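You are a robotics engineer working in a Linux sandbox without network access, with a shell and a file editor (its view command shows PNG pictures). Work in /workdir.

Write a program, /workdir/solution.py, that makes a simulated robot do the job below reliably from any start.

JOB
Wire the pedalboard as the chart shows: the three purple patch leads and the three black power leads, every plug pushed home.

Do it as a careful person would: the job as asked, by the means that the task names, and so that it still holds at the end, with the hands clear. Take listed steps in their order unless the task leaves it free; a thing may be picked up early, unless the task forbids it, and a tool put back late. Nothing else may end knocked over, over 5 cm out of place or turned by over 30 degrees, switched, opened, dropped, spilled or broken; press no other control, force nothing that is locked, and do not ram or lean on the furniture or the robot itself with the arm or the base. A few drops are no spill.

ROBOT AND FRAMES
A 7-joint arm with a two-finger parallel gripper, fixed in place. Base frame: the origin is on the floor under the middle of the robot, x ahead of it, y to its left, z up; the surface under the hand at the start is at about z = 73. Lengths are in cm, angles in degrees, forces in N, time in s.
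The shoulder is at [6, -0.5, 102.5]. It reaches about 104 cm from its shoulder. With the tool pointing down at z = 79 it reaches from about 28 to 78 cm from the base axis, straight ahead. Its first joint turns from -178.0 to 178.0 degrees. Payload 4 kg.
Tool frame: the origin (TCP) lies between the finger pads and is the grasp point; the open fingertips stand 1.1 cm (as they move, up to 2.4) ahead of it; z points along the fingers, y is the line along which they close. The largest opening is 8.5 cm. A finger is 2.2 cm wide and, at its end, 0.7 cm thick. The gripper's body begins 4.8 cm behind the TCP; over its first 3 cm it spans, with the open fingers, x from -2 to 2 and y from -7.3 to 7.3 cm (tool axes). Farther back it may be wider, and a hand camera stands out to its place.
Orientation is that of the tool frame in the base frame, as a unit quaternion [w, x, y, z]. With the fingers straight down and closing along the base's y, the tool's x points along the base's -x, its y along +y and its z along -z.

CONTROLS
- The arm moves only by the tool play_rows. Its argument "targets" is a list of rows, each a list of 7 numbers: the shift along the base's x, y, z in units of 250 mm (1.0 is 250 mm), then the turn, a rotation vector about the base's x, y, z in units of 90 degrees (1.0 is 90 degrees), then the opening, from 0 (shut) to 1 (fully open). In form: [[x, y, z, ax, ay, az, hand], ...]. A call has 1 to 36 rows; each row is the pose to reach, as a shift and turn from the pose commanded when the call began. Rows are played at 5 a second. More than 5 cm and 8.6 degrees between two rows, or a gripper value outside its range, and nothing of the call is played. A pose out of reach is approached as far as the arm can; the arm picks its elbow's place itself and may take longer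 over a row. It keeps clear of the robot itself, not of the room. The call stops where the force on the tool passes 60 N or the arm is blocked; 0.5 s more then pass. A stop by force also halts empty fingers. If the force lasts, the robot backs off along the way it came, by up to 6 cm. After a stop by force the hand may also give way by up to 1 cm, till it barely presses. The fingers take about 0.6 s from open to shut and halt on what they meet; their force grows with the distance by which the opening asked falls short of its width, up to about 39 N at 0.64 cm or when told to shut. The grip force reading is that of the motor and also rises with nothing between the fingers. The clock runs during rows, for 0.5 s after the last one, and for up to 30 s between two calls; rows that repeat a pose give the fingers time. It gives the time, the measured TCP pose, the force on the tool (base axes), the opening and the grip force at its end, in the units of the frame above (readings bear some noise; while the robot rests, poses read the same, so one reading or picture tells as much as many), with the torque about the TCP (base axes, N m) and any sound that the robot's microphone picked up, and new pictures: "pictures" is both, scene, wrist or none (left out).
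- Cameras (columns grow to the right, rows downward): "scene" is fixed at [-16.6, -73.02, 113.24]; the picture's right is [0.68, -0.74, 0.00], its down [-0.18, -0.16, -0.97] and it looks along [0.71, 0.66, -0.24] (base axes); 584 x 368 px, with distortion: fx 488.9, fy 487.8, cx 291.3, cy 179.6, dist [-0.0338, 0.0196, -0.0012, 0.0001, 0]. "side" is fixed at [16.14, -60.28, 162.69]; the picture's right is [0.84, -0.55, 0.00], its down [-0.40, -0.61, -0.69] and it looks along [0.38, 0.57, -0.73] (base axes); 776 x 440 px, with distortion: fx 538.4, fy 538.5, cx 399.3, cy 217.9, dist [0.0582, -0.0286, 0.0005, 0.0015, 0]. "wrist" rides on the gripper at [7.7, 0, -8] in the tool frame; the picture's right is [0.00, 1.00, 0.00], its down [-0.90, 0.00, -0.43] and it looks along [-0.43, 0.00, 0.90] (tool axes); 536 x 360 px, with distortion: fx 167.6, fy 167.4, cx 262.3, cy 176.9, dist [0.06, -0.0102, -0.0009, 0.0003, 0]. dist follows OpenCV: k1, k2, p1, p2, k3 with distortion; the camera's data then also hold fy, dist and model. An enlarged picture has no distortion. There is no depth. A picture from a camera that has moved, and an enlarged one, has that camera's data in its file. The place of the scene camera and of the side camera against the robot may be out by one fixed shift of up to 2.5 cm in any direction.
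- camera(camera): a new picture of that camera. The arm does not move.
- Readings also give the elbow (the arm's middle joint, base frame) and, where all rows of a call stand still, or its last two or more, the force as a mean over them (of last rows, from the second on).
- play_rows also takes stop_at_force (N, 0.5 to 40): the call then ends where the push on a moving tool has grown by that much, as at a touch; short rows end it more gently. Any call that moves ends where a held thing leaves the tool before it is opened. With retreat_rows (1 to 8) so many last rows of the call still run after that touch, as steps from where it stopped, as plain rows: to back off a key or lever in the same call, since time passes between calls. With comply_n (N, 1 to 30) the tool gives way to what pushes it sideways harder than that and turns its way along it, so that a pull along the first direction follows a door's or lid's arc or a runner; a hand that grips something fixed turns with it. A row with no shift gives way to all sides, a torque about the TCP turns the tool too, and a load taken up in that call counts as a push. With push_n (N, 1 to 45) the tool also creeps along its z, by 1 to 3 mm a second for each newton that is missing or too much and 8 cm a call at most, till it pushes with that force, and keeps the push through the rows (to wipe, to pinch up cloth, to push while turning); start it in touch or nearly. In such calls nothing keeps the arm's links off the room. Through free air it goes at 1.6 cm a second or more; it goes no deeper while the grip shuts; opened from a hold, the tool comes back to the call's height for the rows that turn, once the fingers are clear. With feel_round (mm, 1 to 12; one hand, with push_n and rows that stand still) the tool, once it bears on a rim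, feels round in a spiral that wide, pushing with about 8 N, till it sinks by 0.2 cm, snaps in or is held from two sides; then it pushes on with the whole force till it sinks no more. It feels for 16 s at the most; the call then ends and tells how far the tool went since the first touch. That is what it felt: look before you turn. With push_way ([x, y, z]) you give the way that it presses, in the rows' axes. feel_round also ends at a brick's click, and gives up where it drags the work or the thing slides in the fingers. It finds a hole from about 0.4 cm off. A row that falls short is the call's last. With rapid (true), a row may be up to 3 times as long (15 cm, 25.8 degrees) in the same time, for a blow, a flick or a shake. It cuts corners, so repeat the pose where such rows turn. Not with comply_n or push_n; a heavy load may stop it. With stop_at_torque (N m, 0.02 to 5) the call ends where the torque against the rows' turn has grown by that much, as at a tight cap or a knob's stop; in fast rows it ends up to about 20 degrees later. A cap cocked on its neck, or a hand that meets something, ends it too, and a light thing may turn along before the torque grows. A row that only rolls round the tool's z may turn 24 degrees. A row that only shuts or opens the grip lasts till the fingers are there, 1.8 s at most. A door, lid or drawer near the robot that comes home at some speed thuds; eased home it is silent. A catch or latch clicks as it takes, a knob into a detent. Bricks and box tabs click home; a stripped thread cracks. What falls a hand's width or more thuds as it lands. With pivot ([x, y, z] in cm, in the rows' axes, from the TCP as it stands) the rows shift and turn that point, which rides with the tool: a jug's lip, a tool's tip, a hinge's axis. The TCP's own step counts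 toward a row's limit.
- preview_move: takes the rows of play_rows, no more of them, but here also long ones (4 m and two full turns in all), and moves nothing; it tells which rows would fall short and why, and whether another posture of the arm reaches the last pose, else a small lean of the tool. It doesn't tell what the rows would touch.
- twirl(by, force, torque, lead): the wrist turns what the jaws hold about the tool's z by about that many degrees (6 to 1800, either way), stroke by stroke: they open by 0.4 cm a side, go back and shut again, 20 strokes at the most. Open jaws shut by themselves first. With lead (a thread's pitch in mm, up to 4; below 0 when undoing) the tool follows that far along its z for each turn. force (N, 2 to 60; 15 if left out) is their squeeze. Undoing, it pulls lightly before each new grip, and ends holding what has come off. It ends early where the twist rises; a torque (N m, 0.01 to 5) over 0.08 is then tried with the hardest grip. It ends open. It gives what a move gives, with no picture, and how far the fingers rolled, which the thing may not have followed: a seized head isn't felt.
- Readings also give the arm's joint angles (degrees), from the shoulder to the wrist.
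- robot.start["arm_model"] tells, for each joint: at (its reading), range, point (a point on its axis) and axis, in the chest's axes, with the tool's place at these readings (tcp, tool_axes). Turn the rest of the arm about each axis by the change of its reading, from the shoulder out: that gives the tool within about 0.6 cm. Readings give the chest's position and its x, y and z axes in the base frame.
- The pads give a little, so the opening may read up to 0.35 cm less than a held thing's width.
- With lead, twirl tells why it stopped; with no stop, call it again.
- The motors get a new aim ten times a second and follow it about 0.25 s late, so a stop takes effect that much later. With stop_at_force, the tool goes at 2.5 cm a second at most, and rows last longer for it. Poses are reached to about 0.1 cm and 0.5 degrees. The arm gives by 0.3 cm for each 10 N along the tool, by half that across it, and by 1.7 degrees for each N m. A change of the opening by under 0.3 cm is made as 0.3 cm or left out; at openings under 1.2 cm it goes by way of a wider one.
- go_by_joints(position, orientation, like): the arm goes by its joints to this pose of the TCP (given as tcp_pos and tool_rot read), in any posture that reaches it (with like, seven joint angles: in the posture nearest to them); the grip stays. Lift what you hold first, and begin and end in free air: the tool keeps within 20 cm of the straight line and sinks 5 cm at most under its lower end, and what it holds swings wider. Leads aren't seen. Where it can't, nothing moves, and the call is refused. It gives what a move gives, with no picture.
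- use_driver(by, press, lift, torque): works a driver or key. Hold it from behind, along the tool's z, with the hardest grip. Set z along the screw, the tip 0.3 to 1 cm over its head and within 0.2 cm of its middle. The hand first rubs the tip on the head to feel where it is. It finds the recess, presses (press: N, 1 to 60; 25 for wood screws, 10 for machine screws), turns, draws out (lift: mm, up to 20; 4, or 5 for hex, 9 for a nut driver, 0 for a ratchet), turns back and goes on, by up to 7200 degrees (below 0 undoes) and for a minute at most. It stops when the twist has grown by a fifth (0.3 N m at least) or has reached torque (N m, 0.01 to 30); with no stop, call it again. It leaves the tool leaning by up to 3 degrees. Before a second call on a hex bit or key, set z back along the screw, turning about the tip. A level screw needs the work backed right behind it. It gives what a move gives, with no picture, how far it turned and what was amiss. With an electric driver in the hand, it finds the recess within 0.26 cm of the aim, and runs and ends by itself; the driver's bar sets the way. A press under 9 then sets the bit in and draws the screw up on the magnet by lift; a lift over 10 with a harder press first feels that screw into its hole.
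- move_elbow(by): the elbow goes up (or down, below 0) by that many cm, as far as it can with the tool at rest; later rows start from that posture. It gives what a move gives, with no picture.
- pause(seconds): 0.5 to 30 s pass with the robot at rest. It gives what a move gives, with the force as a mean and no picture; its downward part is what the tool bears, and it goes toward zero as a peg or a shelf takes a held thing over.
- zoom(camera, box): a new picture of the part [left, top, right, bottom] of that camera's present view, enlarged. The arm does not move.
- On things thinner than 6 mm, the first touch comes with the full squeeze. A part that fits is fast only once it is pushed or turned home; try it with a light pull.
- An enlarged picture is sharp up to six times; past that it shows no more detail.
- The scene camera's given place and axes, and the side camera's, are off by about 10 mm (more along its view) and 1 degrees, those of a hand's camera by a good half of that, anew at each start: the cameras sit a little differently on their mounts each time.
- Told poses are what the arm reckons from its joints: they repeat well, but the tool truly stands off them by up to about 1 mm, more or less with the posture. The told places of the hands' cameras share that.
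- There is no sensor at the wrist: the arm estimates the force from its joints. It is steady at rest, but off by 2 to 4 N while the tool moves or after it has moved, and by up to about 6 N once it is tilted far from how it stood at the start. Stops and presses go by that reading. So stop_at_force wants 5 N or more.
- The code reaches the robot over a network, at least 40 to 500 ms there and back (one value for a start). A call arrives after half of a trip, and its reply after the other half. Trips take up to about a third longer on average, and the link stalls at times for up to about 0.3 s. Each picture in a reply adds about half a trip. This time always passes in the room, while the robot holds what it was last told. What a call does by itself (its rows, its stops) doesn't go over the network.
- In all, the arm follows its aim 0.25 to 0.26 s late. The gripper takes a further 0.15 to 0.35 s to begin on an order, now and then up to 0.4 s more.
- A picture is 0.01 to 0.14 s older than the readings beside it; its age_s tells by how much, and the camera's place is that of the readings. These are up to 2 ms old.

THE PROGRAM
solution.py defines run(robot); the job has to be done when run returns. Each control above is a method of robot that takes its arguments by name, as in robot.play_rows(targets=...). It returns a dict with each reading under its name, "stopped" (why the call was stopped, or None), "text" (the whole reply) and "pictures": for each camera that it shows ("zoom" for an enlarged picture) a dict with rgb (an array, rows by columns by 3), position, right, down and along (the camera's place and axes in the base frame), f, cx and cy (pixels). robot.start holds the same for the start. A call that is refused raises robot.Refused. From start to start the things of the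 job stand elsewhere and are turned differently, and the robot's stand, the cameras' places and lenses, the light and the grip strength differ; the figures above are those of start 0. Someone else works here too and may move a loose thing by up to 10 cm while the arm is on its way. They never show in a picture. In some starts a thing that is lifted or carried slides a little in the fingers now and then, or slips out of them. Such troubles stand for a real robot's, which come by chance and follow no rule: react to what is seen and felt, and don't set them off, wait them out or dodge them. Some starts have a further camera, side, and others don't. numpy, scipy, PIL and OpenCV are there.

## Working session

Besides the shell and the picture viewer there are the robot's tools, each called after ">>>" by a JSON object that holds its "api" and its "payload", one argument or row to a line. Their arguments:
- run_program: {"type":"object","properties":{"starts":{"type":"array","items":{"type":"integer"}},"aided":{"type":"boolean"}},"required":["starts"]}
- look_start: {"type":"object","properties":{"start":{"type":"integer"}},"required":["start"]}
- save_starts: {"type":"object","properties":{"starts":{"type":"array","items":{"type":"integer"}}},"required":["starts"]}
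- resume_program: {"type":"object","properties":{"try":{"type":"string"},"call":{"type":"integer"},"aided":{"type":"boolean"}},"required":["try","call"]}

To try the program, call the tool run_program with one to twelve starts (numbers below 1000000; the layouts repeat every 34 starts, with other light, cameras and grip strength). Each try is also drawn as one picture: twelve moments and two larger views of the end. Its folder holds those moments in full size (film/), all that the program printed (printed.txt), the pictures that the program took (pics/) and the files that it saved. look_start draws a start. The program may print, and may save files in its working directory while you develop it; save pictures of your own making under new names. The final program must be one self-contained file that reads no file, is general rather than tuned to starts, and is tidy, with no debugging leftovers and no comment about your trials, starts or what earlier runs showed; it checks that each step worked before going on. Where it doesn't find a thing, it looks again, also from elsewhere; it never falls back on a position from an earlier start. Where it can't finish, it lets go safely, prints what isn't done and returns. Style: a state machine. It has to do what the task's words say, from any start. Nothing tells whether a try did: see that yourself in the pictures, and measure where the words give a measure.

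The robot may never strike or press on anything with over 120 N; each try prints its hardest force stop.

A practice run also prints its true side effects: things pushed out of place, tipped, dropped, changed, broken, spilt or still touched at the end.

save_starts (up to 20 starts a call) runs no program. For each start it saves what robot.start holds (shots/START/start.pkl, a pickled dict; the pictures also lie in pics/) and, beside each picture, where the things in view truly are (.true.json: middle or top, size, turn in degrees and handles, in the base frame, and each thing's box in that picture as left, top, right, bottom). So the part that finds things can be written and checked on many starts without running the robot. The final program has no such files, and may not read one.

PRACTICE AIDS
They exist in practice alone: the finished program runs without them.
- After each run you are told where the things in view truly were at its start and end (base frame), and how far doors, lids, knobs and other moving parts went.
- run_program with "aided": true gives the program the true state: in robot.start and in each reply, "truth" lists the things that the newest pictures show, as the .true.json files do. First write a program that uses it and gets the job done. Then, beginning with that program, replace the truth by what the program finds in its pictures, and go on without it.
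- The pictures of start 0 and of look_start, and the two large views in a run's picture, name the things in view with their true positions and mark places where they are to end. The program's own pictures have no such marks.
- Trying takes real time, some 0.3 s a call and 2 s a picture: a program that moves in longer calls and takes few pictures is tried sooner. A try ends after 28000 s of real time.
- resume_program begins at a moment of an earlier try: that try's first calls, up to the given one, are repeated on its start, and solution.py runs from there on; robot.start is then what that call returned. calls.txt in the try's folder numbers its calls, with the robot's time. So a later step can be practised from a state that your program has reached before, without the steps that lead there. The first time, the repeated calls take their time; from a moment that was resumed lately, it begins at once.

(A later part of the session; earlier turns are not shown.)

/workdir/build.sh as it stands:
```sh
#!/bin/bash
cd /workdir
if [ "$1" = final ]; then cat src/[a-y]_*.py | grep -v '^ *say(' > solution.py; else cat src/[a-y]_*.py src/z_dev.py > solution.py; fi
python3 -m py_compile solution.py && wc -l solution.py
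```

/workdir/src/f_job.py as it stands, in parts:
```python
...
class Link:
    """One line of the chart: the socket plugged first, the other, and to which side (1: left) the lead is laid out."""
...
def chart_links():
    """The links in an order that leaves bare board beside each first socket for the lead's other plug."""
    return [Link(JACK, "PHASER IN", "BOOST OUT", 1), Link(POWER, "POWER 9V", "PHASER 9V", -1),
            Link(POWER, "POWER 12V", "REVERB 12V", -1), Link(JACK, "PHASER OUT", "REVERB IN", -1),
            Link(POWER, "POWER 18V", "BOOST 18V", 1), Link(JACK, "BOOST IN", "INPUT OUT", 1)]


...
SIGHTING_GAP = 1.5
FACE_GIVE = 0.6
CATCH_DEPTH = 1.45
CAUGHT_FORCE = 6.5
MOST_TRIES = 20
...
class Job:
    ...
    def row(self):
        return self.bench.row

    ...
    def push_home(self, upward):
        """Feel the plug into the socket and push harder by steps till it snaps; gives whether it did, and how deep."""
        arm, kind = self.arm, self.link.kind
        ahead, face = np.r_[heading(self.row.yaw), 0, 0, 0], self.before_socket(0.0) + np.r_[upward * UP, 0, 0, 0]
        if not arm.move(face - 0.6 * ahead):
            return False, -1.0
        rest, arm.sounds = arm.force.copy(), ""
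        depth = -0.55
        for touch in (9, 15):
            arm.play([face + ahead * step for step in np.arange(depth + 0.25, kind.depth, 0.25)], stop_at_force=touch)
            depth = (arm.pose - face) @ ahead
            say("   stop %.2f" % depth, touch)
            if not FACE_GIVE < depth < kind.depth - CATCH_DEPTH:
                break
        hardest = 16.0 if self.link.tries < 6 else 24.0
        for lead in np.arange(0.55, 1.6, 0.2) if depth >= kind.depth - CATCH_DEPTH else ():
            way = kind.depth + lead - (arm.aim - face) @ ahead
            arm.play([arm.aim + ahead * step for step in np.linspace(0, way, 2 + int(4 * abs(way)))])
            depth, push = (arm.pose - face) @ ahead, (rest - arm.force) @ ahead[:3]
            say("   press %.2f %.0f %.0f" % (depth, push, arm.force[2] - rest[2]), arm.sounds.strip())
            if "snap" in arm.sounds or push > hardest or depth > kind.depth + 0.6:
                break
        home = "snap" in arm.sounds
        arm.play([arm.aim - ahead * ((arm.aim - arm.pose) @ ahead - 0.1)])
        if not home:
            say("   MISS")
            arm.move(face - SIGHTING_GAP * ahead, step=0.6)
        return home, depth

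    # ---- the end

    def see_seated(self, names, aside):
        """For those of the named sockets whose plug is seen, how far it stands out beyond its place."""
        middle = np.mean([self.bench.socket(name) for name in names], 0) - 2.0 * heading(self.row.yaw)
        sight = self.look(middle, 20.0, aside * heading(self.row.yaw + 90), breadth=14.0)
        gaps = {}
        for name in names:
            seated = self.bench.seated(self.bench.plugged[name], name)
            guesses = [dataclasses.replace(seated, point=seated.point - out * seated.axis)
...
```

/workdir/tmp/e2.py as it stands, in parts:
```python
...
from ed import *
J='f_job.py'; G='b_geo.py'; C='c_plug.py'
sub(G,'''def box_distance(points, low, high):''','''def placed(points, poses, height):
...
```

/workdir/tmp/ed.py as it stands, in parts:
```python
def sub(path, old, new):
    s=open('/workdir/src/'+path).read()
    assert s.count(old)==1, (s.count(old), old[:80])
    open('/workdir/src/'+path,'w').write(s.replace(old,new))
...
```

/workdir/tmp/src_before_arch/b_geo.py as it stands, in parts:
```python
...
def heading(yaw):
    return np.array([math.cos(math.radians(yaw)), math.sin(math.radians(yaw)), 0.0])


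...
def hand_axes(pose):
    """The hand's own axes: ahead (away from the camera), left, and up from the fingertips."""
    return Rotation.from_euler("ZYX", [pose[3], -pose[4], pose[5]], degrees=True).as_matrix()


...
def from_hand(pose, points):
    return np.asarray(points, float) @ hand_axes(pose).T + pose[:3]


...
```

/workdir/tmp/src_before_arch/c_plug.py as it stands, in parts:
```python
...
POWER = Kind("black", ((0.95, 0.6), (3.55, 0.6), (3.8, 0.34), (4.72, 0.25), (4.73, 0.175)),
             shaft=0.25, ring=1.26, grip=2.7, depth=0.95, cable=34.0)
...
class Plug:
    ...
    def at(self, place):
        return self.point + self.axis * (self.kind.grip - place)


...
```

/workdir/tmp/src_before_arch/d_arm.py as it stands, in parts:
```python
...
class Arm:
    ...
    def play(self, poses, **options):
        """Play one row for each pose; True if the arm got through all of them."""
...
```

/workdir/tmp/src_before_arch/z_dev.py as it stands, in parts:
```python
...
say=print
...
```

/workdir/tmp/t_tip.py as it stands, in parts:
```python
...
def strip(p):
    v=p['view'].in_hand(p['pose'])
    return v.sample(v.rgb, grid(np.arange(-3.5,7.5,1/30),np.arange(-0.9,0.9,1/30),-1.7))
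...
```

```bash
cd /workdir && python3 - <<'E'
import sys; sys.path.insert(0,'tmp')
from ed import *
sub('f_job.py','''        home = "snap" in arm.sounds
''','''        for _ in range(4):
            if "snap" not in arm.sounds and STUCK_DEPTH < depth < kind.depth + 0.3:
                self.rock(face + depth * ahead, depth)
                depth = (arm.pose - face) @ ahead
                say("   rock %.2f" % depth, arm.sounds.strip())
        home = "snap" in arm.sounds
''')
sub('f_job.py','''    # ---- the end
''','''    def rock(self, straight, depth):
        """Push on a plug that sticks at that pose and depth while rocking it about the socket's mouth."""
        mouth = self.held.at(depth)
        goal = from_hand(straight, mouth) + min(1.15, self.link.kind.depth + 0.9 - depth) * heading(self.row.yaw)
        poses = [straight + [0, 0, 0, 0, lean, 0] for lean in (0, 0, 0, 2, 4, 4, 2, 0, -2, -4, -4, -2, 0, 2, 1, 0, 0)]
        self.arm.play([np.r_[goal - hand_axes(pose) @ mouth, pose[3:]] for pose in poses])

    # ---- the end
''')
sub('f_job.py','FACE_GIVE = 0.6\n','FACE_GIVE = 0.6\nSTUCK_DEPTH = 0.9\n')
sub('f_job.py','Link(POWER, "POWER 18V", "BOOST 18V", 1)','Link(POWER, "BOOST 18V", "POWER 18V", 1)')
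sub('f_job.py','"""Feel the plug into the socket and push harder by steps till it snaps; gives whether it did, and how deep."""','"""Feel the plug in, then push harder and rock it till it snaps home; gives whether it did, and how deep."""')
E
./build.sh; sed -i "s/^        elif x.startswith('stop'): odd=.*/        elif x.startswith('stop'): odd=x.endswith(' 15') and float(x.split()[1])<1.8/" tmp/odd.py; cat > tmp/o.sh <<'E'
#!/bin/bash
python3 /workdir/tmp/odd.py "$@" | sed 's/c[0-9]* in hand[^|]*|* *//g; s/c[0-9]* !![^|]*|* *//g; s/c[0-9]* gripped[^|]*|* *//g; s/c[0-9]* grasp False[^|]*| *c[0-9]* put down[^|]*|* *//g; s/ short [^|]*//g; s/ back [0-9]*//g' | cut -c1-700
E
chmod +x tmp/o.sh
```

```text
1669 solution.py
```

>>> {"api": "run_program", "payload": {
  "starts": [132612,142813,153014,163215,173416,183617,193818,204019,214220,224421,234622,244823]
}}

```text
start 132612: the program ran to its end; ended at 849 s after 406 calls; force stops 0; side effects: none; picture: runs/031_start132612/film.png
truly, at the start (base frame, cm): purple patch lead middle [69.4, 31.6, 73.3]; purple jack plug middle [69.0, 20.6, 73.6], turned 167.0 degrees; purple jack plug middle [64.9, 21.5, 73.6], turned 167.0 degrees; purple patch lead middle [43.1, 25.4, 74.5]; purple jack plug middle [53.9, 27.6, 74.8], turned -90.0 degrees; purple jack plug middle [53.9, 23.4, 74.8], turned -90.0 degrees; purple patch lead middle [33.1, 10.9, 74.5]; purple jack plug middle [35.2, 0.1, 74.8], turned -180.0 degrees; purple jack plug middle [31.0, 0.1, 74.8], turned -180.0 degrees; black power lead middle [33.2, -27.2, 74.5]; black power plug middle [31.1, -16.0, 74.8], turned 0.0 degrees; black power plug middle [35.3, -16.0, 74.8], turned 0.0 degrees; black power lead middle [65.3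, -47.8, 73.3]; black power plug middle [65.9, -36.4, 73.6], turned -14.0 degrees; black power plug middle [69.9, -37.4, 73.6], turned -14.0 degrees; black power lead middle [44.1, -40.6, 74.5]
truly, at the end (base frame, cm): purple patch lead middle [36.1, 11.2, 76.4]; purple jack plug middle [46.5, 14.0, 78.5], turned -90.0 degrees; purple jack plug middle [46.5, 9.0, 78.5], turned -90.0 degrees; purple patch lead middle [36.1, -21.0, 76.7]; purple jack plug middle [46.5, -19.0, 78.5], turned -90.0 degrees; purple jack plug middle [46.6, -23.4, 78.5], turned -90.0 degrees; purple patch lead middle [37.0, -5.1, 76.4]; purple jack plug middle [46.5, 2.8, 78.5], turned -90.0 degrees; purple jack plug middle [46.6, -12.7, 78.5], turned -90.0 degrees; black power lead middle [35.3, -8.7, 76.3]; black power plug middle [45.8, -1.9, 78.5], turned -90.0 degrees; black power plug middle [45.9, -15.8, 78.5], turned -91.0 degrees; black power lead middle [36.6, -1.3, 76.8]; black power plug middle [45.8, -8.0, 78.5], turned -90.0 degrees; black power plug middle [45.8, 5.9, 78.5], turned 95.0 degrees; black power lead middle [36.4, -15.7, 76.6]
[407 849s] All six leads are plugged in.

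start 142813: the program ran to its end; ended at 704 s after 402 calls; force stops 0; side effects: none; picture: runs/031_start142813/film.png
truly, at the start (base frame, cm): purple patch lead middle [74.1, 42.0, 73.3]; purple jack plug middle [73.1, 31.1, 73.6], turned 163.0 degrees; purple jack plug middle [69.0, 32.3, 73.6], turned 163.0 degrees; purple patch lead middle [42.4, 36.3, 74.5]; purple jack plug middle [53.1, 38.7, 74.8], turned -89.0 degrees; purple jack plug middle [53.2, 34.5, 74.8], turned -89.0 degrees; purple patch lead middle [32.7, 21.6, 74.5]; purple jack plug middle [35.1, 10.9, 74.8], turned -179.0 degrees; purple jack plug middle [30.9, 10.8, 74.8], turned -179.0 degrees; black power lead middle [33.6, -16.5, 74.5]; black power plug middle [31.2, -5.4, 74.8], turned 1.0 degrees; black power plug middle [35.5, -5.3, 74.8], turned 1.0 degrees; black power lead middle [73.7, -36.7, 73.3]; black power plug middle [66.9, -27.6, 73.6], turned 26.0 degrees; black power plug middle [70.7, -25.7, 73.6], turned 26.0 degrees; black power lead middle [44.8, -29.7, 74.5]
truly, at the end (base frame, cm): purple patch lead middle [35.7, 22.0, 76.5]; purple jack plug middle [46.1, 24.9, 78.5], turned -89.0 degrees; purple jack plug middle [46.1, 20.0, 78.5], turned -89.0 degrees; purple patch lead middle [36.3, -10.1, 76.7]; purple jack plug middle [46.8, -8.0, 78.5], turned -89.0 degrees; purple jack plug middle [46.8, -12.4, 78.5], turned -89.0 degrees; purple patch lead middle [36.8, 5.8, 76.4]; purple jack plug middle [46.3, 13.8, 78.5], turned -89.0 degrees; purple jack plug middle [46.6, -1.8, 78.5], turned -89.0 degrees; black power lead middle [35.3, 2.0, 76.4]; black power plug middle [45.7, 9.1, 78.5], turned -88.0 degrees; black power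 plug middle [46.0, -4.9, 78.5], turned -89.0 degrees; black power lead middle [36.5, 9.9, 76.7]; black power plug middle [45.8, 2.9, 78.5], turned -89.0 degrees; black power plug middle [45.5, 16.9, 78.5], turned -88.0 degrees; black power lead middle [36.5, -5.0, 76.6]
[403 704s] All six leads are plugged in.

start 153014: the program ran to its end; ended at 822 s after 436 calls; force stops 0; side effects: none; picture: runs/031_start153014/film.png
truly, at the start (base frame, cm): purple patch lead middle [33.5, 81.6, 73.3]; purple jack plug middle [43.3, 76.4, 73.6], turned -129.0 degrees; purple jack plug middle [40.6, 73.2, 73.6], turned -129.0 degrees; purple patch lead middle [18.3, 57.0, 74.5]; purple jack plug middle [24.6, 66.1, 74.8], turned -46.0 degrees; purple jack plug middle [27.5, 63.1, 74.8], turned -46.0 degrees; purple patch lead middle [21.3, 39.6, 74.5]; purple jack plug middle [30.3, 33.4, 74.8], turned -136.0 degrees; purple jack plug middle [27.3, 30.5, 74.8], turned -136.0 degrees; black power lead middle [48.0, 12.4, 74.5]; black power plug middle [38.6, 18.9, 74.8], turned 44.0 degrees; black power plug middle [41.6, 21.9, 74.8], turned 44.0 degrees; black power lead middle [90.5, 28.0, 73.3]; black power plug middle [80.7, 33.8, 73.6], turned 48.0 degrees; black power plug middle [83.5, 37.0, 73.6], turned 49.0 degrees; black power lead middle [65.1, 10.4, 74.5]
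truly, at the end (base frame, cm): purple patch lead middle [23.0, 42.0, 76.5]; purple jack plug middle [28.7, 51.1, 78.5], turned -46.0 degrees; purple jack plug middle [32.2, 47.6, 78.5], turned -46.0 degrees; purple patch lead middle [45.6, 18.8, 76.8]; purple jack plug middle [51.7, 27.6, 78.5], turned -46.0 degrees; purple jack plug middle [54.8, 24.4, 78.5], turned -46.0 degrees; purple patch lead middle [35.1, 30.9, 76.4]; purple jack plug middle [36.4, 43.1, 78.5], turned -46.0 degrees; purple jack plug middle [47.4, 32.0, 78.5], turned -46.0 degrees; black power lead middle [36.5, 27.0, 76.3]; black power plug middle [39.3, 39.3, 78.5], turned -45.0 degrees; black power plug middle [49.0, 29.3, 78.5], turned -46.0 degrees; black power lead middle [32.6, 33.2, 77.3]; black power plug middle [33.8, 44.9, 78.5], turned -45.0 degrees; black power plug middle [43.6, 34.9, 78.5], turned -177.0 degrees; black power lead middle [42.0, 22.8, 76.6]
[437 822s] All six leads are plugged in.

start 163215: the program ran to its end; ended at 765 s after 420 calls; force stops 0; side effects: none; picture: runs/031_start163215/film.png
truly, at the start (base frame, cm): purple patch lead middle [20.6, 75.6, 73.3]; purple jack plug middle [31.3, 73.9, 73.6], turned -106.0 degrees; purple jack plug middle [30.2, 69.9, 73.6], turned -106.0 degrees; purple patch lead middle [11.5, 55.8, 74.5]; purple jack plug middle [17.6, 65.0, 74.8], turned -45.0 degrees; purple jack plug middle [20.6, 62.0, 74.8], turned -45.0 degrees; purple patch lead middle [14.7, 38.5, 74.5]; purple jack plug middle [23.9, 32.4, 74.8], turned -135.0 degrees; purple jack plug middle [21.0, 29.4, 74.8], turned -135.0 degrees; black power lead middle [41.9, 11.7, 74.5]; black power plug middle [32.4,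 18.1, 74.8], turned 45.0 degrees; black power plug middle [35.4, 21.0, 74.8], turned 45.0 degrees; black power lead middle [73.8, 23.6, 73.3]; black power plug middle [65.9, 31.9, 73.6], turned 33.0 degrees; black power plug middle [69.4, 34.2, 73.6], turned 33.0 degrees; black power lead middle [59.0, 10.0, 74.5]
truly, at the end (base frame, cm): purple patch lead middle [16.1, 41.3, 76.5]; purple jack plug middle [22.0, 50.1, 78.5], turned -45.0 degrees; purple jack plug middle [25.5, 46.6, 78.5], turned -45.0 degrees; purple patch lead middle [39.5, 18.0, 76.8]; purple jack plug middle [45.4, 26.9, 78.5], turned -45.0 degrees; purple jack plug middle [48.5, 23.8, 78.5], turned -45.0 degrees; purple patch lead middle [28.8, 29.9, 76.3]; purple jack plug middle [29.9, 42.2, 78.5], turned -45.0 degrees; purple jack plug middle [41.0, 31.3, 78.5], turned -45.0 degrees; black power lead middle [30.3, 26.2, 76.3]; black power plug middle [32.8, 38.5, 78.5], turned -44.0 degrees; black power plug middle [42.7, 28.6, 78.5], turned -45.0 degrees; black power lead middle [26.2, 32.2, 76.9]; black power plug middle [37.2, 34.1, 78.5], turned 133.0 degrees; black power plug middle [27.3, 44.0, 78.5], turned 137.0 degrees; black power lead middle [35.9, 22.0, 76.6]
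[421 765s] All six leads are plugged in.

start 173416: the program ran to its end; ended at 724 s after 428 calls; force stops 0; side effects: none; picture: runs/031_start173416/film.png
truly, at the start (base frame, cm): purple patch lead middle [36.2, 81.1, 73.3]; purple jack plug middle [43.4, 72.8, 73.6], turned -150.0 degrees; purple jack plug middle [39.8, 70.7, 73.6], turned -150.0 degrees; purple patch lead middle [15.7, 51.6, 74.5]; purple jack plug middle [21.8, 60.8, 74.8], turned -45.0 degrees; purple jack plug middle [24.8, 57.8, 74.8], turned -45.0 degrees; purple patch lead middle [18.9, 34.3, 74.5]; purple jack plug middle [28.1, 28.2, 74.8], turned -135.0 degrees; purple jack plug middle [25.2, 25.3, 74.8], turned -135.0 degrees; black power lead middle [46.1, 7.5, 74.5]; black power plug middle [36.7, 13.9, 74.8], turned 45.0 degrees; black power plug middle [39.6, 16.9, 74.8], turned 45.0 degrees; black power lead middle [81.8, 18.8, 73.3]; black power plug middle [72.6, 25.5, 73.6], turned 43.0 degrees; black power plug middle [75.6, 28.4, 73.6], turned 43.0 degrees; black power lead middle [63.3, 5.8, 74.5]
truly, at the end (base frame, cm): purple patch lead middle [20.9, 36.7, 76.4]; purple jack plug middle [26.3, 46.0, 78.5], turned -45.0 degrees; purple jack plug middle [29.8, 42.5, 78.5], turned -45.0 degrees; purple patch lead middle [43.7, 13.9, 76.8]; purple jack plug middle [49.6, 22.8, 78.5], turned -45.0 degrees; purple jack plug middle [52.8, 19.7, 78.5], turned -45.0 degrees; purple patch lead middle [33.0, 25.8, 76.4]; purple jack plug middle [34.1, 38.1, 78.5], turned -45.0 degrees; purple jack plug middle [45.3, 27.2, 78.5], turned -45.0 degrees; black power lead middle [34.5, 22.1, 76.3]; black power plug middle [37.0, 34.4, 78.5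], turned -45.0 degrees; black power plug middle [47.0, 24.5, 78.5], turned -45.0 degrees; black power lead middle [29.9, 28.7, 76.8]; black power plug middle [41.4, 30.0, 78.5], turned 135.0 degrees; black power plug middle [31.5, 39.8, 78.5], turned -44.0 degrees; black power lead middle [40.1, 17.9, 76.6]
[429 724s] All six leads are plugged in.

start 183617: the program ran to its end; ended at 672 s after 403 calls; force stops 0; side effects: none; picture: runs/031_start183617/film.png
truly, at the start (base frame, cm): purple patch lead middle [67.6, 46.7, 73.3]; purple jack plug middle [69.7, 35.9, 73.6], turned 180.0 degrees; purple jack plug middle [65.5, 35.9, 73.6], turned 180.0 degrees; purple patch lead middle [44.2, 34.1, 74.5]; purple jack plug middle [55.1, 36.1, 74.8], turned -91.0 degrees; purple jack plug middle [55.0, 31.9, 74.8], turned -91.0 degrees; purple patch lead middle [34.0, 19.8, 74.5]; purple jack plug middle [36.0, 9.0, 74.8], turned 179.0 degrees; purple jack plug middle [31.8, 9.0, 74.8], turned 179.0 degrees; black power lead middle [33.6, -18.3, 74.5]; black power plug middle [31.6, -7.1, 74.8], turned -1.0 degrees; black power plug middle [35.8, -7.2, 74.8], turned -1.0 degrees; black power lead middle [66.2, -33.0, 73.3]; black power plug middle [69.6, -22.2, 73.6], turned -28.0 degrees; black power plug middle [73.3, -24.1, 73.6], turned -28.0 degrees; black power lead middle [44.3, -31.9, 74.5]
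truly, at the end (base frame, cm): purple patch lead middle [37.0, 20.0, 76.4]; purple jack plug middle [47.4, 22.6, 78.5], turned -91.0 degrees; purple jack plug middle [47.3, 17.7, 78.5], turned -91.0 degrees; purple patch lead middle [36.5, -12.2, 76.7]; purple jack plug middle [47.0, -10.3, 78.5], turned -91.0 degrees; purple jack plug middle [47.0, -14.7, 78.5], turned -91.0 degrees; purple patch lead middle [37.6, 3.7, 76.4]; purple jack plug middle [47.3, 11.5, 78.5], turned -91.0 degrees; purple jack plug middle [47.2, -4.1, 78.5], turned -91.0 degrees; black power lead middle [36.0, 0.1, 76.4]; black power plug middle [46.6, 6.8, 78.5], turned -90.0 degrees; black power plug middle [46.4, -7.2, 78.5], turned -91.0 degrees; black power lead middle [37.5, 7.2, 76.9]; black power plug middle [46.5, 0.7, 78.5], turned 85.0 degrees; black power plug middle [46.6, 14.6, 78.5], turned 92.0 degrees; black power lead middle [36.9, -6.9, 76.6]
[404 672s] All six leads are plugged in.

start 193818: the program ran to its end; ended at 773 s after 401 calls; force stops 0; side effects: none; picture: runs/031_start193818/film.png
truly, at the start (base frame, cm): purple patch lead middle [67.2, 42.8, 73.3]; purple jack plug middle [68.6, 31.9, 73.6], turned 176.0 degrees; purple jack plug middle [64.4, 32.2, 73.6], turned 176.0 degrees; purple patch lead middle [43.4, 31.4, 74.5]; purple jack plug middle [54.2, 33.6, 74.8], turned -90.0 degrees; purple jack plug middle [54.3, 29.4, 74.8], turned -89.0 degrees; purple patch lead middle [33.6, 16.8, 74.5]; purple jack plug middle [35.8, 6.0, 74.8], turned -180.0 degrees; purple jack plug middle [31.6, 6.0, 74.8], turned -179.0 degrees; black power lead middle [34.0, -21.3, 74.5]; black power plug middle [31.8, -10.1, 74.8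], turned 0.0 degrees; black power plug middle [36.0, -10.1, 74.8], turned 1.0 degrees; black power lead middle [69.8, -41.9, 73.3]; black power plug middle [68.3, -30.6, 73.6], turned -3.0 degrees; black power plug middle [72.5, -30.9, 73.6], turned -3.0 degrees; black power lead middle [45.0, -34.6, 74.5]
truly, at the end (base frame, cm): purple patch lead middle [36.5, 17.0, 76.5]; purple jack plug middle [46.8, 19.9, 78.5], turned -89.0 degrees; purple jack plug middle [46.9, 15.0, 78.5], turned -90.0 degrees; purple patch lead middle [36.7, -15.0, 76.7]; purple jack plug middle [47.2, -12.9, 78.5], turned -90.0 degrees; purple jack plug middle [47.2, -17.3, 78.5], turned -90.0 degrees; purple patch lead middle [37.5, 1.0, 76.4]; purple jack plug middle [47.1, 8.8, 78.5], turned -89.0 degrees; purple jack plug middle [47.1, -6.7, 78.5], turned -90.0 degrees; black power lead middle [35.9, -2.8, 76.3]; black power plug middle [46.4, 4.1, 78.5], turned -89.0 degrees; black power plug middle [46.5, -9.8, 78.5], turned -90.0 degrees; black power lead middle [37.3, 4.2, 77.1]; black power plug middle [46.5, -2.0, 78.5], turned -89.0 degrees; black power plug middle [46.3, 11.9, 78.5], turned 92.0 degrees; black power lead middle [37.0, -9.8, 76.6]
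[402 773s] All six leads are plugged in.

start 204019: the program ran to its end; ended at 741 s after 388 calls; force stops 0; side effects: none; picture: runs/031_start204019/film.png
truly, at the start (base frame, cm): purple patch lead middle [64.8, 47.3, 73.3]; purple jack plug middle [69.8, 37.5, 73.6], turned -164.0 degrees; purple jack plug middle [65.8, 36.3, 73.6], turned -164.0 degrees; purple patch lead middle [42.7, 36.6, 74.5]; purple jack plug middle [53.5, 38.7, 74.8], turned -90.0 degrees; purple jack plug middle [53.5, 34.5, 74.8], turned -90.0 degrees; purple patch lead middle [32.6, 22.2, 74.5]; purple jack plug middle [34.7, 11.4, 74.8], turned 180.0 degrees; purple jack plug middle [30.5, 11.4, 74.8], turned 180.0 degrees; black power lead middle [32.5, -15.9, 74.5]; black power plug middle [30.4, -4.7, 74.8], turned 0.0 degrees; black power plug middle [34.6, -4.7, 74.8], turned 0.0 degrees; black power lead middle [70.8, -38.4, 73.3]; black power plug middle [65.1, -28.5, 73.6], turned 19.0 degrees; black power plug middle [69.1, -27.2, 73.6], turned 19.0 degrees; black power lead middle [43.3, -29.4, 74.5]
truly, at the end (base frame, cm): purple patch lead middle [35.7, 22.5, 76.5]; purple jack plug middle [46.1, 25.1, 78.5], turned -90.0 degrees; purple jack plug middle [46.0, 20.2, 78.5], turned -90.0 degrees; purple patch lead middle [35.4, -9.7, 76.7]; purple jack plug middle [45.9, -7.8, 78.5], turned -90.0 degrees; purple jack plug middle [45.9, -12.2, 78.5], turned -90.0 degrees; purple patch lead middle [36.3, 6.2, 76.4]; purple jack plug middle [46.0, 14.0, 78.5], turned -90.0 degrees; purple jack plug middle [45.8, -1.6, 78.5], turned -91.0 degrees; black power lead middle [34.7, 2.5, 76.3]; black power plug middle [45.3, 9.3,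 78.5], turned -90.0 degrees; black power plug middle [45.2, -4.6, 78.5], turned -91.0 degrees; black power lead middle [36.1, 10.5, 76.7]; black power plug middle [45.3, 3.1, 78.5], turned -91.0 degrees; black power plug middle [45.3, 17.1, 78.5], turned -90.0 degrees; black power lead middle [35.7, -4.5, 76.5]
[389 741s] All six leads are plugged in.

start 214220: the program ran to its end; ended at 837 s after 418 calls; force stops 0; side effects: none; picture: runs/031_start214220/film.png
truly, at the start (base frame, cm): purple patch lead middle [72.2, 35.5, 73.3]; purple jack plug middle [70.5, 24.6, 73.6], turned 160.0 degrees; purple jack plug middle [66.6, 26.0, 73.6], turned 160.0 degrees; purple patch lead middle [43.6, 22.7, 74.5]; purple jack plug middle [54.4, 24.8, 74.8], turned -90.0 degrees; purple jack plug middle [54.4, 20.6, 74.8], turned -90.0 degrees; purple patch lead middle [33.5, 8.2, 74.5]; purple jack plug middle [35.7, -2.6, 74.8], turned 180.0 degrees; purple jack plug middle [31.5, -2.6, 74.8], turned -180.0 degrees; black power lead middle [33.6, -29.9, 74.5]; black power plug middle [31.5, -18.7, 74.8], turned 0.0 degrees; black power plug middle [35.7, -18.7, 74.8], turned 0.0 degrees; black power lead middle [78.3, -42.4, 73.3]; black power plug middle [71.8, -33.0, 73.6], turned 24.0 degrees; black power plug middle [75.7, -31.3, 73.6], turned 24.0 degrees; black power lead middle [44.5, -43.3, 74.5]
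truly, at the end (base frame, cm): purple patch lead middle [36.6, 8.4, 76.4]; purple jack plug middle [46.9, 11.2, 78.5], turned -90.0 degrees; purple jack plug middle [46.9, 6.3, 78.5], turned -90.0 degrees; purple patch lead middle [36.5, -23.7, 76.7]; purple jack plug middle [47.0, -21.7, 78.5], turned -90.0 degrees; purple jack plug middle [47.0, -26.1, 78.5], turned -90.0 degrees; purple patch lead middle [37.4, -7.8, 76.4]; purple jack plug middle [46.9, 0.1, 78.5], turned -90.0 degrees; purple jack plug middle [47.0, -15.5, 78.5], turned -90.0 degrees; black power lead middle [35.7, -11.4, 76.4]; black power plug middle [46.3, -4.6, 78.5], turned -90.0 degrees; black power plug middle [46.3, -18.6, 78.5], turned -90.0 degrees; black power lead middle [37.2, -4.3, 77.2]; black power plug middle [46.3, 3.2, 78.5], turned -89.0 degrees; black power plug middle [46.3, -10.8, 78.5], turned -91.0 degrees; black power lead middle [36.7, -18.3, 76.6]
[419 837s] All six leads are plugged in.

start 224421: the program ran to its end; ended at 927 s after 518 calls; force stops 0; side effects: none; picture: runs/031_start224421/film.png
truly, at the start (base frame, cm): purple patch lead middle [31.5, 80.6, 73.3]; purple jack plug middle [42.2, 78.2, 73.6], turned -114.0 degrees; purple jack plug middle [40.6, 74.3, 73.6], turned -114.0 degrees; purple patch lead middle [24.9, 56.3, 74.5]; purple jack plug middle [30.8, 65.6, 74.8], turned -43.0 degrees; purple jack plug middle [33.8, 62.7, 74.8], turned -43.0 degrees; purple patch lead middle [28.5, 39.1, 74.5]; purple jack plug middle [37.9, 33.2, 74.8], turned -133.0 degrees; purple jack plug middle [35.0, 30.1, 74.8], turned -133.0 degrees; black power lead middle [56.3, 12.9, 74.5]; black power plug middle [46.7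, 19.1, 74.8], turned 47.0 degrees; black power plug middle [49.6, 22.1, 74.8], turned 47.0 degrees; black power lead middle [93.2, 26.5, 73.3]; black power plug middle [82.5, 30.5, 73.6], turned 59.0 degrees; black power plug middle [84.7, 34.1, 73.6], turned 59.0 degrees; black power lead middle [73.5, 11.6, 74.5]
truly, at the end (base frame, cm): purple patch lead middle [30.3, 41.6, 76.5]; purple jack plug middle [35.6, 50.9, 78.5], turned -43.0 degrees; purple jack plug middle [39.2, 47.6, 78.5], turned -43.0 degrees; purple patch lead middle [53.9, 19.2, 76.7]; purple jack plug middle [59.5, 28.3, 78.5], turned -44.0 degrees; purple jack plug middle [62.7, 25.3, 78.5], turned -43.0 degrees; purple patch lead middle [42.8, 30.8, 76.4]; purple jack plug middle [43.6, 43.2, 78.5], turned -43.0 degrees; purple jack plug middle [54.9, 32.5, 78.5], turned -44.0 degrees; black power lead middle [44.3, 27.2, 76.4]; black power plug middle [46.6, 39.6, 78.5], turned -43.0 degrees; black power plug middle [56.8, 29.9, 78.5], turned -45.0 degrees; black power lead middle [40.1, 33.1, 76.9]; black power plug middle [51.1, 35.3, 78.5], turned -44.0 degrees; black power plug middle [41.0, 44.9, 78.5], turned 139.0 degrees; black power lead middle [50.0, 23.2, 76.6]
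[519 927s] All six leads are plugged in.

start 234622: the program ran to its end; ended at 794 s after 452 calls; force stops 0; side effects: none; picture: runs/031_start234622/film.png
truly, at the start (base frame, cm): purple patch lead middle [28.9, 75.2, 73.3]; purple jack plug middle [39.6, 72.6, 73.6], turned -115.0 degrees; purple jack plug middle [37.9, 68.8, 73.6], turned -115.0 degrees; purple patch lead middle [13.1, 53.9, 74.5]; purple jack plug middle [19.3, 63.0, 74.8], turned -45.0 degrees; purple jack plug middle [22.2, 60.0, 74.8], turned -45.0 degrees; purple patch lead middle [16.3, 36.5, 74.5]; purple jack plug middle [25.4, 30.4, 74.8], turned -135.0 degrees; purple jack plug middle [22.4, 27.4, 74.8], turned -135.0 degrees; black power lead middle [43.3, 9.6, 74.5]; black power plug middle [33.9, 16.0, 74.8], turned 45.0 degrees; black power plug middle [36.8, 19.0, 74.8], turned 45.0 degrees; black power lead middle [86.3, 27.0, 73.3]; black power plug middle [76.9, 33.5, 73.6], turned 45.0 degrees; black power plug middle [79.8, 36.5, 73.6], turned 45.0 degrees; black power lead middle [60.4, 7.8, 74.5]
truly, at the end (base frame, cm): purple patch lead middle [18.0, 39.0, 76.5]; purple jack plug middle [23.6, 48.1, 78.5], turned -45.0 degrees; purple jack plug middle [27.1, 44.6, 78.5], turned -45.0 degrees; purple patch lead middle [40.9, 16.0, 76.7]; purple jack plug middle [46.9, 24.9, 78.5], turned -45.0 degrees; purple jack plug middle [50.0, 21.8, 78.5], turned -45.0 degrees; purple patch lead middle [30.2, 28.0, 76.4]; purple jack plug middle [31.5, 40.3, 78.5], turned -45.0 degrees; purple jack plug middle [42.5, 29.3, 78.5], turned -45.0 degrees; black power lead middle [31.7, 24.2, 76.4]; black power plug middle [34.3, 36.5, 78.5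], turned -45.0 degrees; black power plug middle [44.2, 26.6, 78.5], turned -45.0 degrees; black power lead middle [27.7, 30.2, 77.2]; black power plug middle [28.8, 42.0, 78.5], turned -43.0 degrees; black power plug middle [38.7, 32.1, 78.5], turned 135.0 degrees; black power lead middle [37.3, 20.0, 76.6]
[453 794s] All six leads are plugged in.

start 244823: the program ran to its end; ended at 804 s after 425 calls; force stops 0; side effects: none; picture: runs/031_start244823/film.png
truly, at the start (base frame, cm): purple patch lead middle [31.5, 79.4, 73.3]; purple jack plug middle [41.3, 74.2, 73.6], turned -129.0 degrees; purple jack plug middle [38.6, 71.0, 73.6], turned -129.0 degrees; purple patch lead middle [14.5, 59.4, 74.5]; purple jack plug middle [20.6, 68.5, 74.8], turned -45.0 degrees; purple jack plug middle [23.6, 65.5, 74.8], turned -45.0 degrees; purple patch lead middle [17.6, 42.0, 74.5]; purple jack plug middle [26.7, 35.9, 74.8], turned -135.0 degrees; purple jack plug middle [23.8, 32.9, 74.8], turned -135.0 degrees; black power lead middle [44.6, 15.1, 74.5]; black power plug middle [35.2, 21.5, 74.8], turned 45.0 degrees; black power plug middle [38.1, 24.5, 74.8], turned 45.0 degrees; black power lead middle [84.7, 26.0, 73.3]; black power plug middle [74.1, 30.1, 73.6], turned 58.0 degrees; black power plug middle [76.3, 33.7, 73.6], turned 58.0 degrees; black power lead middle [61.7, 13.3, 74.5]
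truly, at the end (base frame, cm): purple patch lead middle [19.5, 44.4, 76.5]; purple jack plug middle [24.9, 53.6, 78.5], turned -45.0 degrees; purple jack plug middle [28.4, 50.2, 78.5], turned -45.0 degrees; purple patch lead middle [42.1, 21.4, 76.8]; purple jack plug middle [48.2, 30.3, 78.5], turned -45.0 degrees; purple jack plug middle [51.2, 27.2, 78.5], turned -45.0 degrees; purple patch lead middle [31.6, 33.3, 76.4]; purple jack plug middle [32.7, 45.7, 78.5], turned -45.0 degrees; purple jack plug middle [43.8, 34.7, 78.5], turned -45.0 degrees; black power lead middle [33.0, 29.7, 76.3]; black power plug middle [35.6, 41.9, 78.5], turned -45.0 degrees; black power plug middle [45.5, 32.1, 78.5], turned -45.0 degrees; black power lead middle [28.7, 35.9, 76.8]; black power plug middle [40.0, 37.6, 78.5], turned -46.0 degrees; black power plug middle [30.1, 47.5, 78.5], turned 139.0 degrees; black power lead middle [38.6, 25.4, 76.6]
[426 803s] All six leads are plugged in.
```

```bash
cd /workdir && cat build.sh && ls && tmp/o.sh 031 2>&1 | head -120
```

```text
#!/bin/bash
cd /workdir
if [ "$1" = final ]; then cat src/[a-y]_*.py | grep -v '^ *say(' > solution.py; else cat src/[a-y]_*.py src/z_dev.py > solution.py; fi
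python3 -m py_compile solution.py && wc -l solution.py
__pycache__
build.sh
dev
pics
runs
shots
solution.py
src
start0
tmp
== 031_start132612 
== 031_start142813 c400 seat POWER 12V -0.01 0.02 0.52
== 031_start153014 c266 no grasp | 
== 031_start163215 
== 031_start173416 
== 031_start183617 
== 031_start193818 c160 POWER 12V plug [ 7.8 -33.5 0.6] -1 free 0.24 -0 score 0.58 0.65 | 
== 031_start204019 
== 031_start214220 c159 POWER 12V plug [ 7.8 -33.5 0.6] -1 free 0.08 -4 score 0.67 0.68 | c272 no grasp | 
== 031_start224421 c93 MISS BOOST OUT | c185 POWER 12V plug [ -4.9 -28.2 0.6] 6 free 0.43 -3 score 0.50 0.63 PROPPED | c203 press 0.49 19 6 | c204 MISS POWER 12V | c211 press 0.48 18 8 | c212 MISS POWER 12V | c219 press 0.46 21 6 | c220 MISS POWER 12V | c227 press 0.28 22 3 | c228 MISS POWER 12V | c235 press 0.46 21 4 | c236 MISS POWER 12V | c239 put down [-10. 11. 1.] 0 | c252 POWER 12V plug [-10.3 10.6 0.6] 2 free 0.30 -8 score 0.57 0.77 PROPPED | 
== 031_start234622 c272 no grasp | c282 rake [-60. 28. 0.] [ 22. -33. 2.] | 
== 031_start244823 
```

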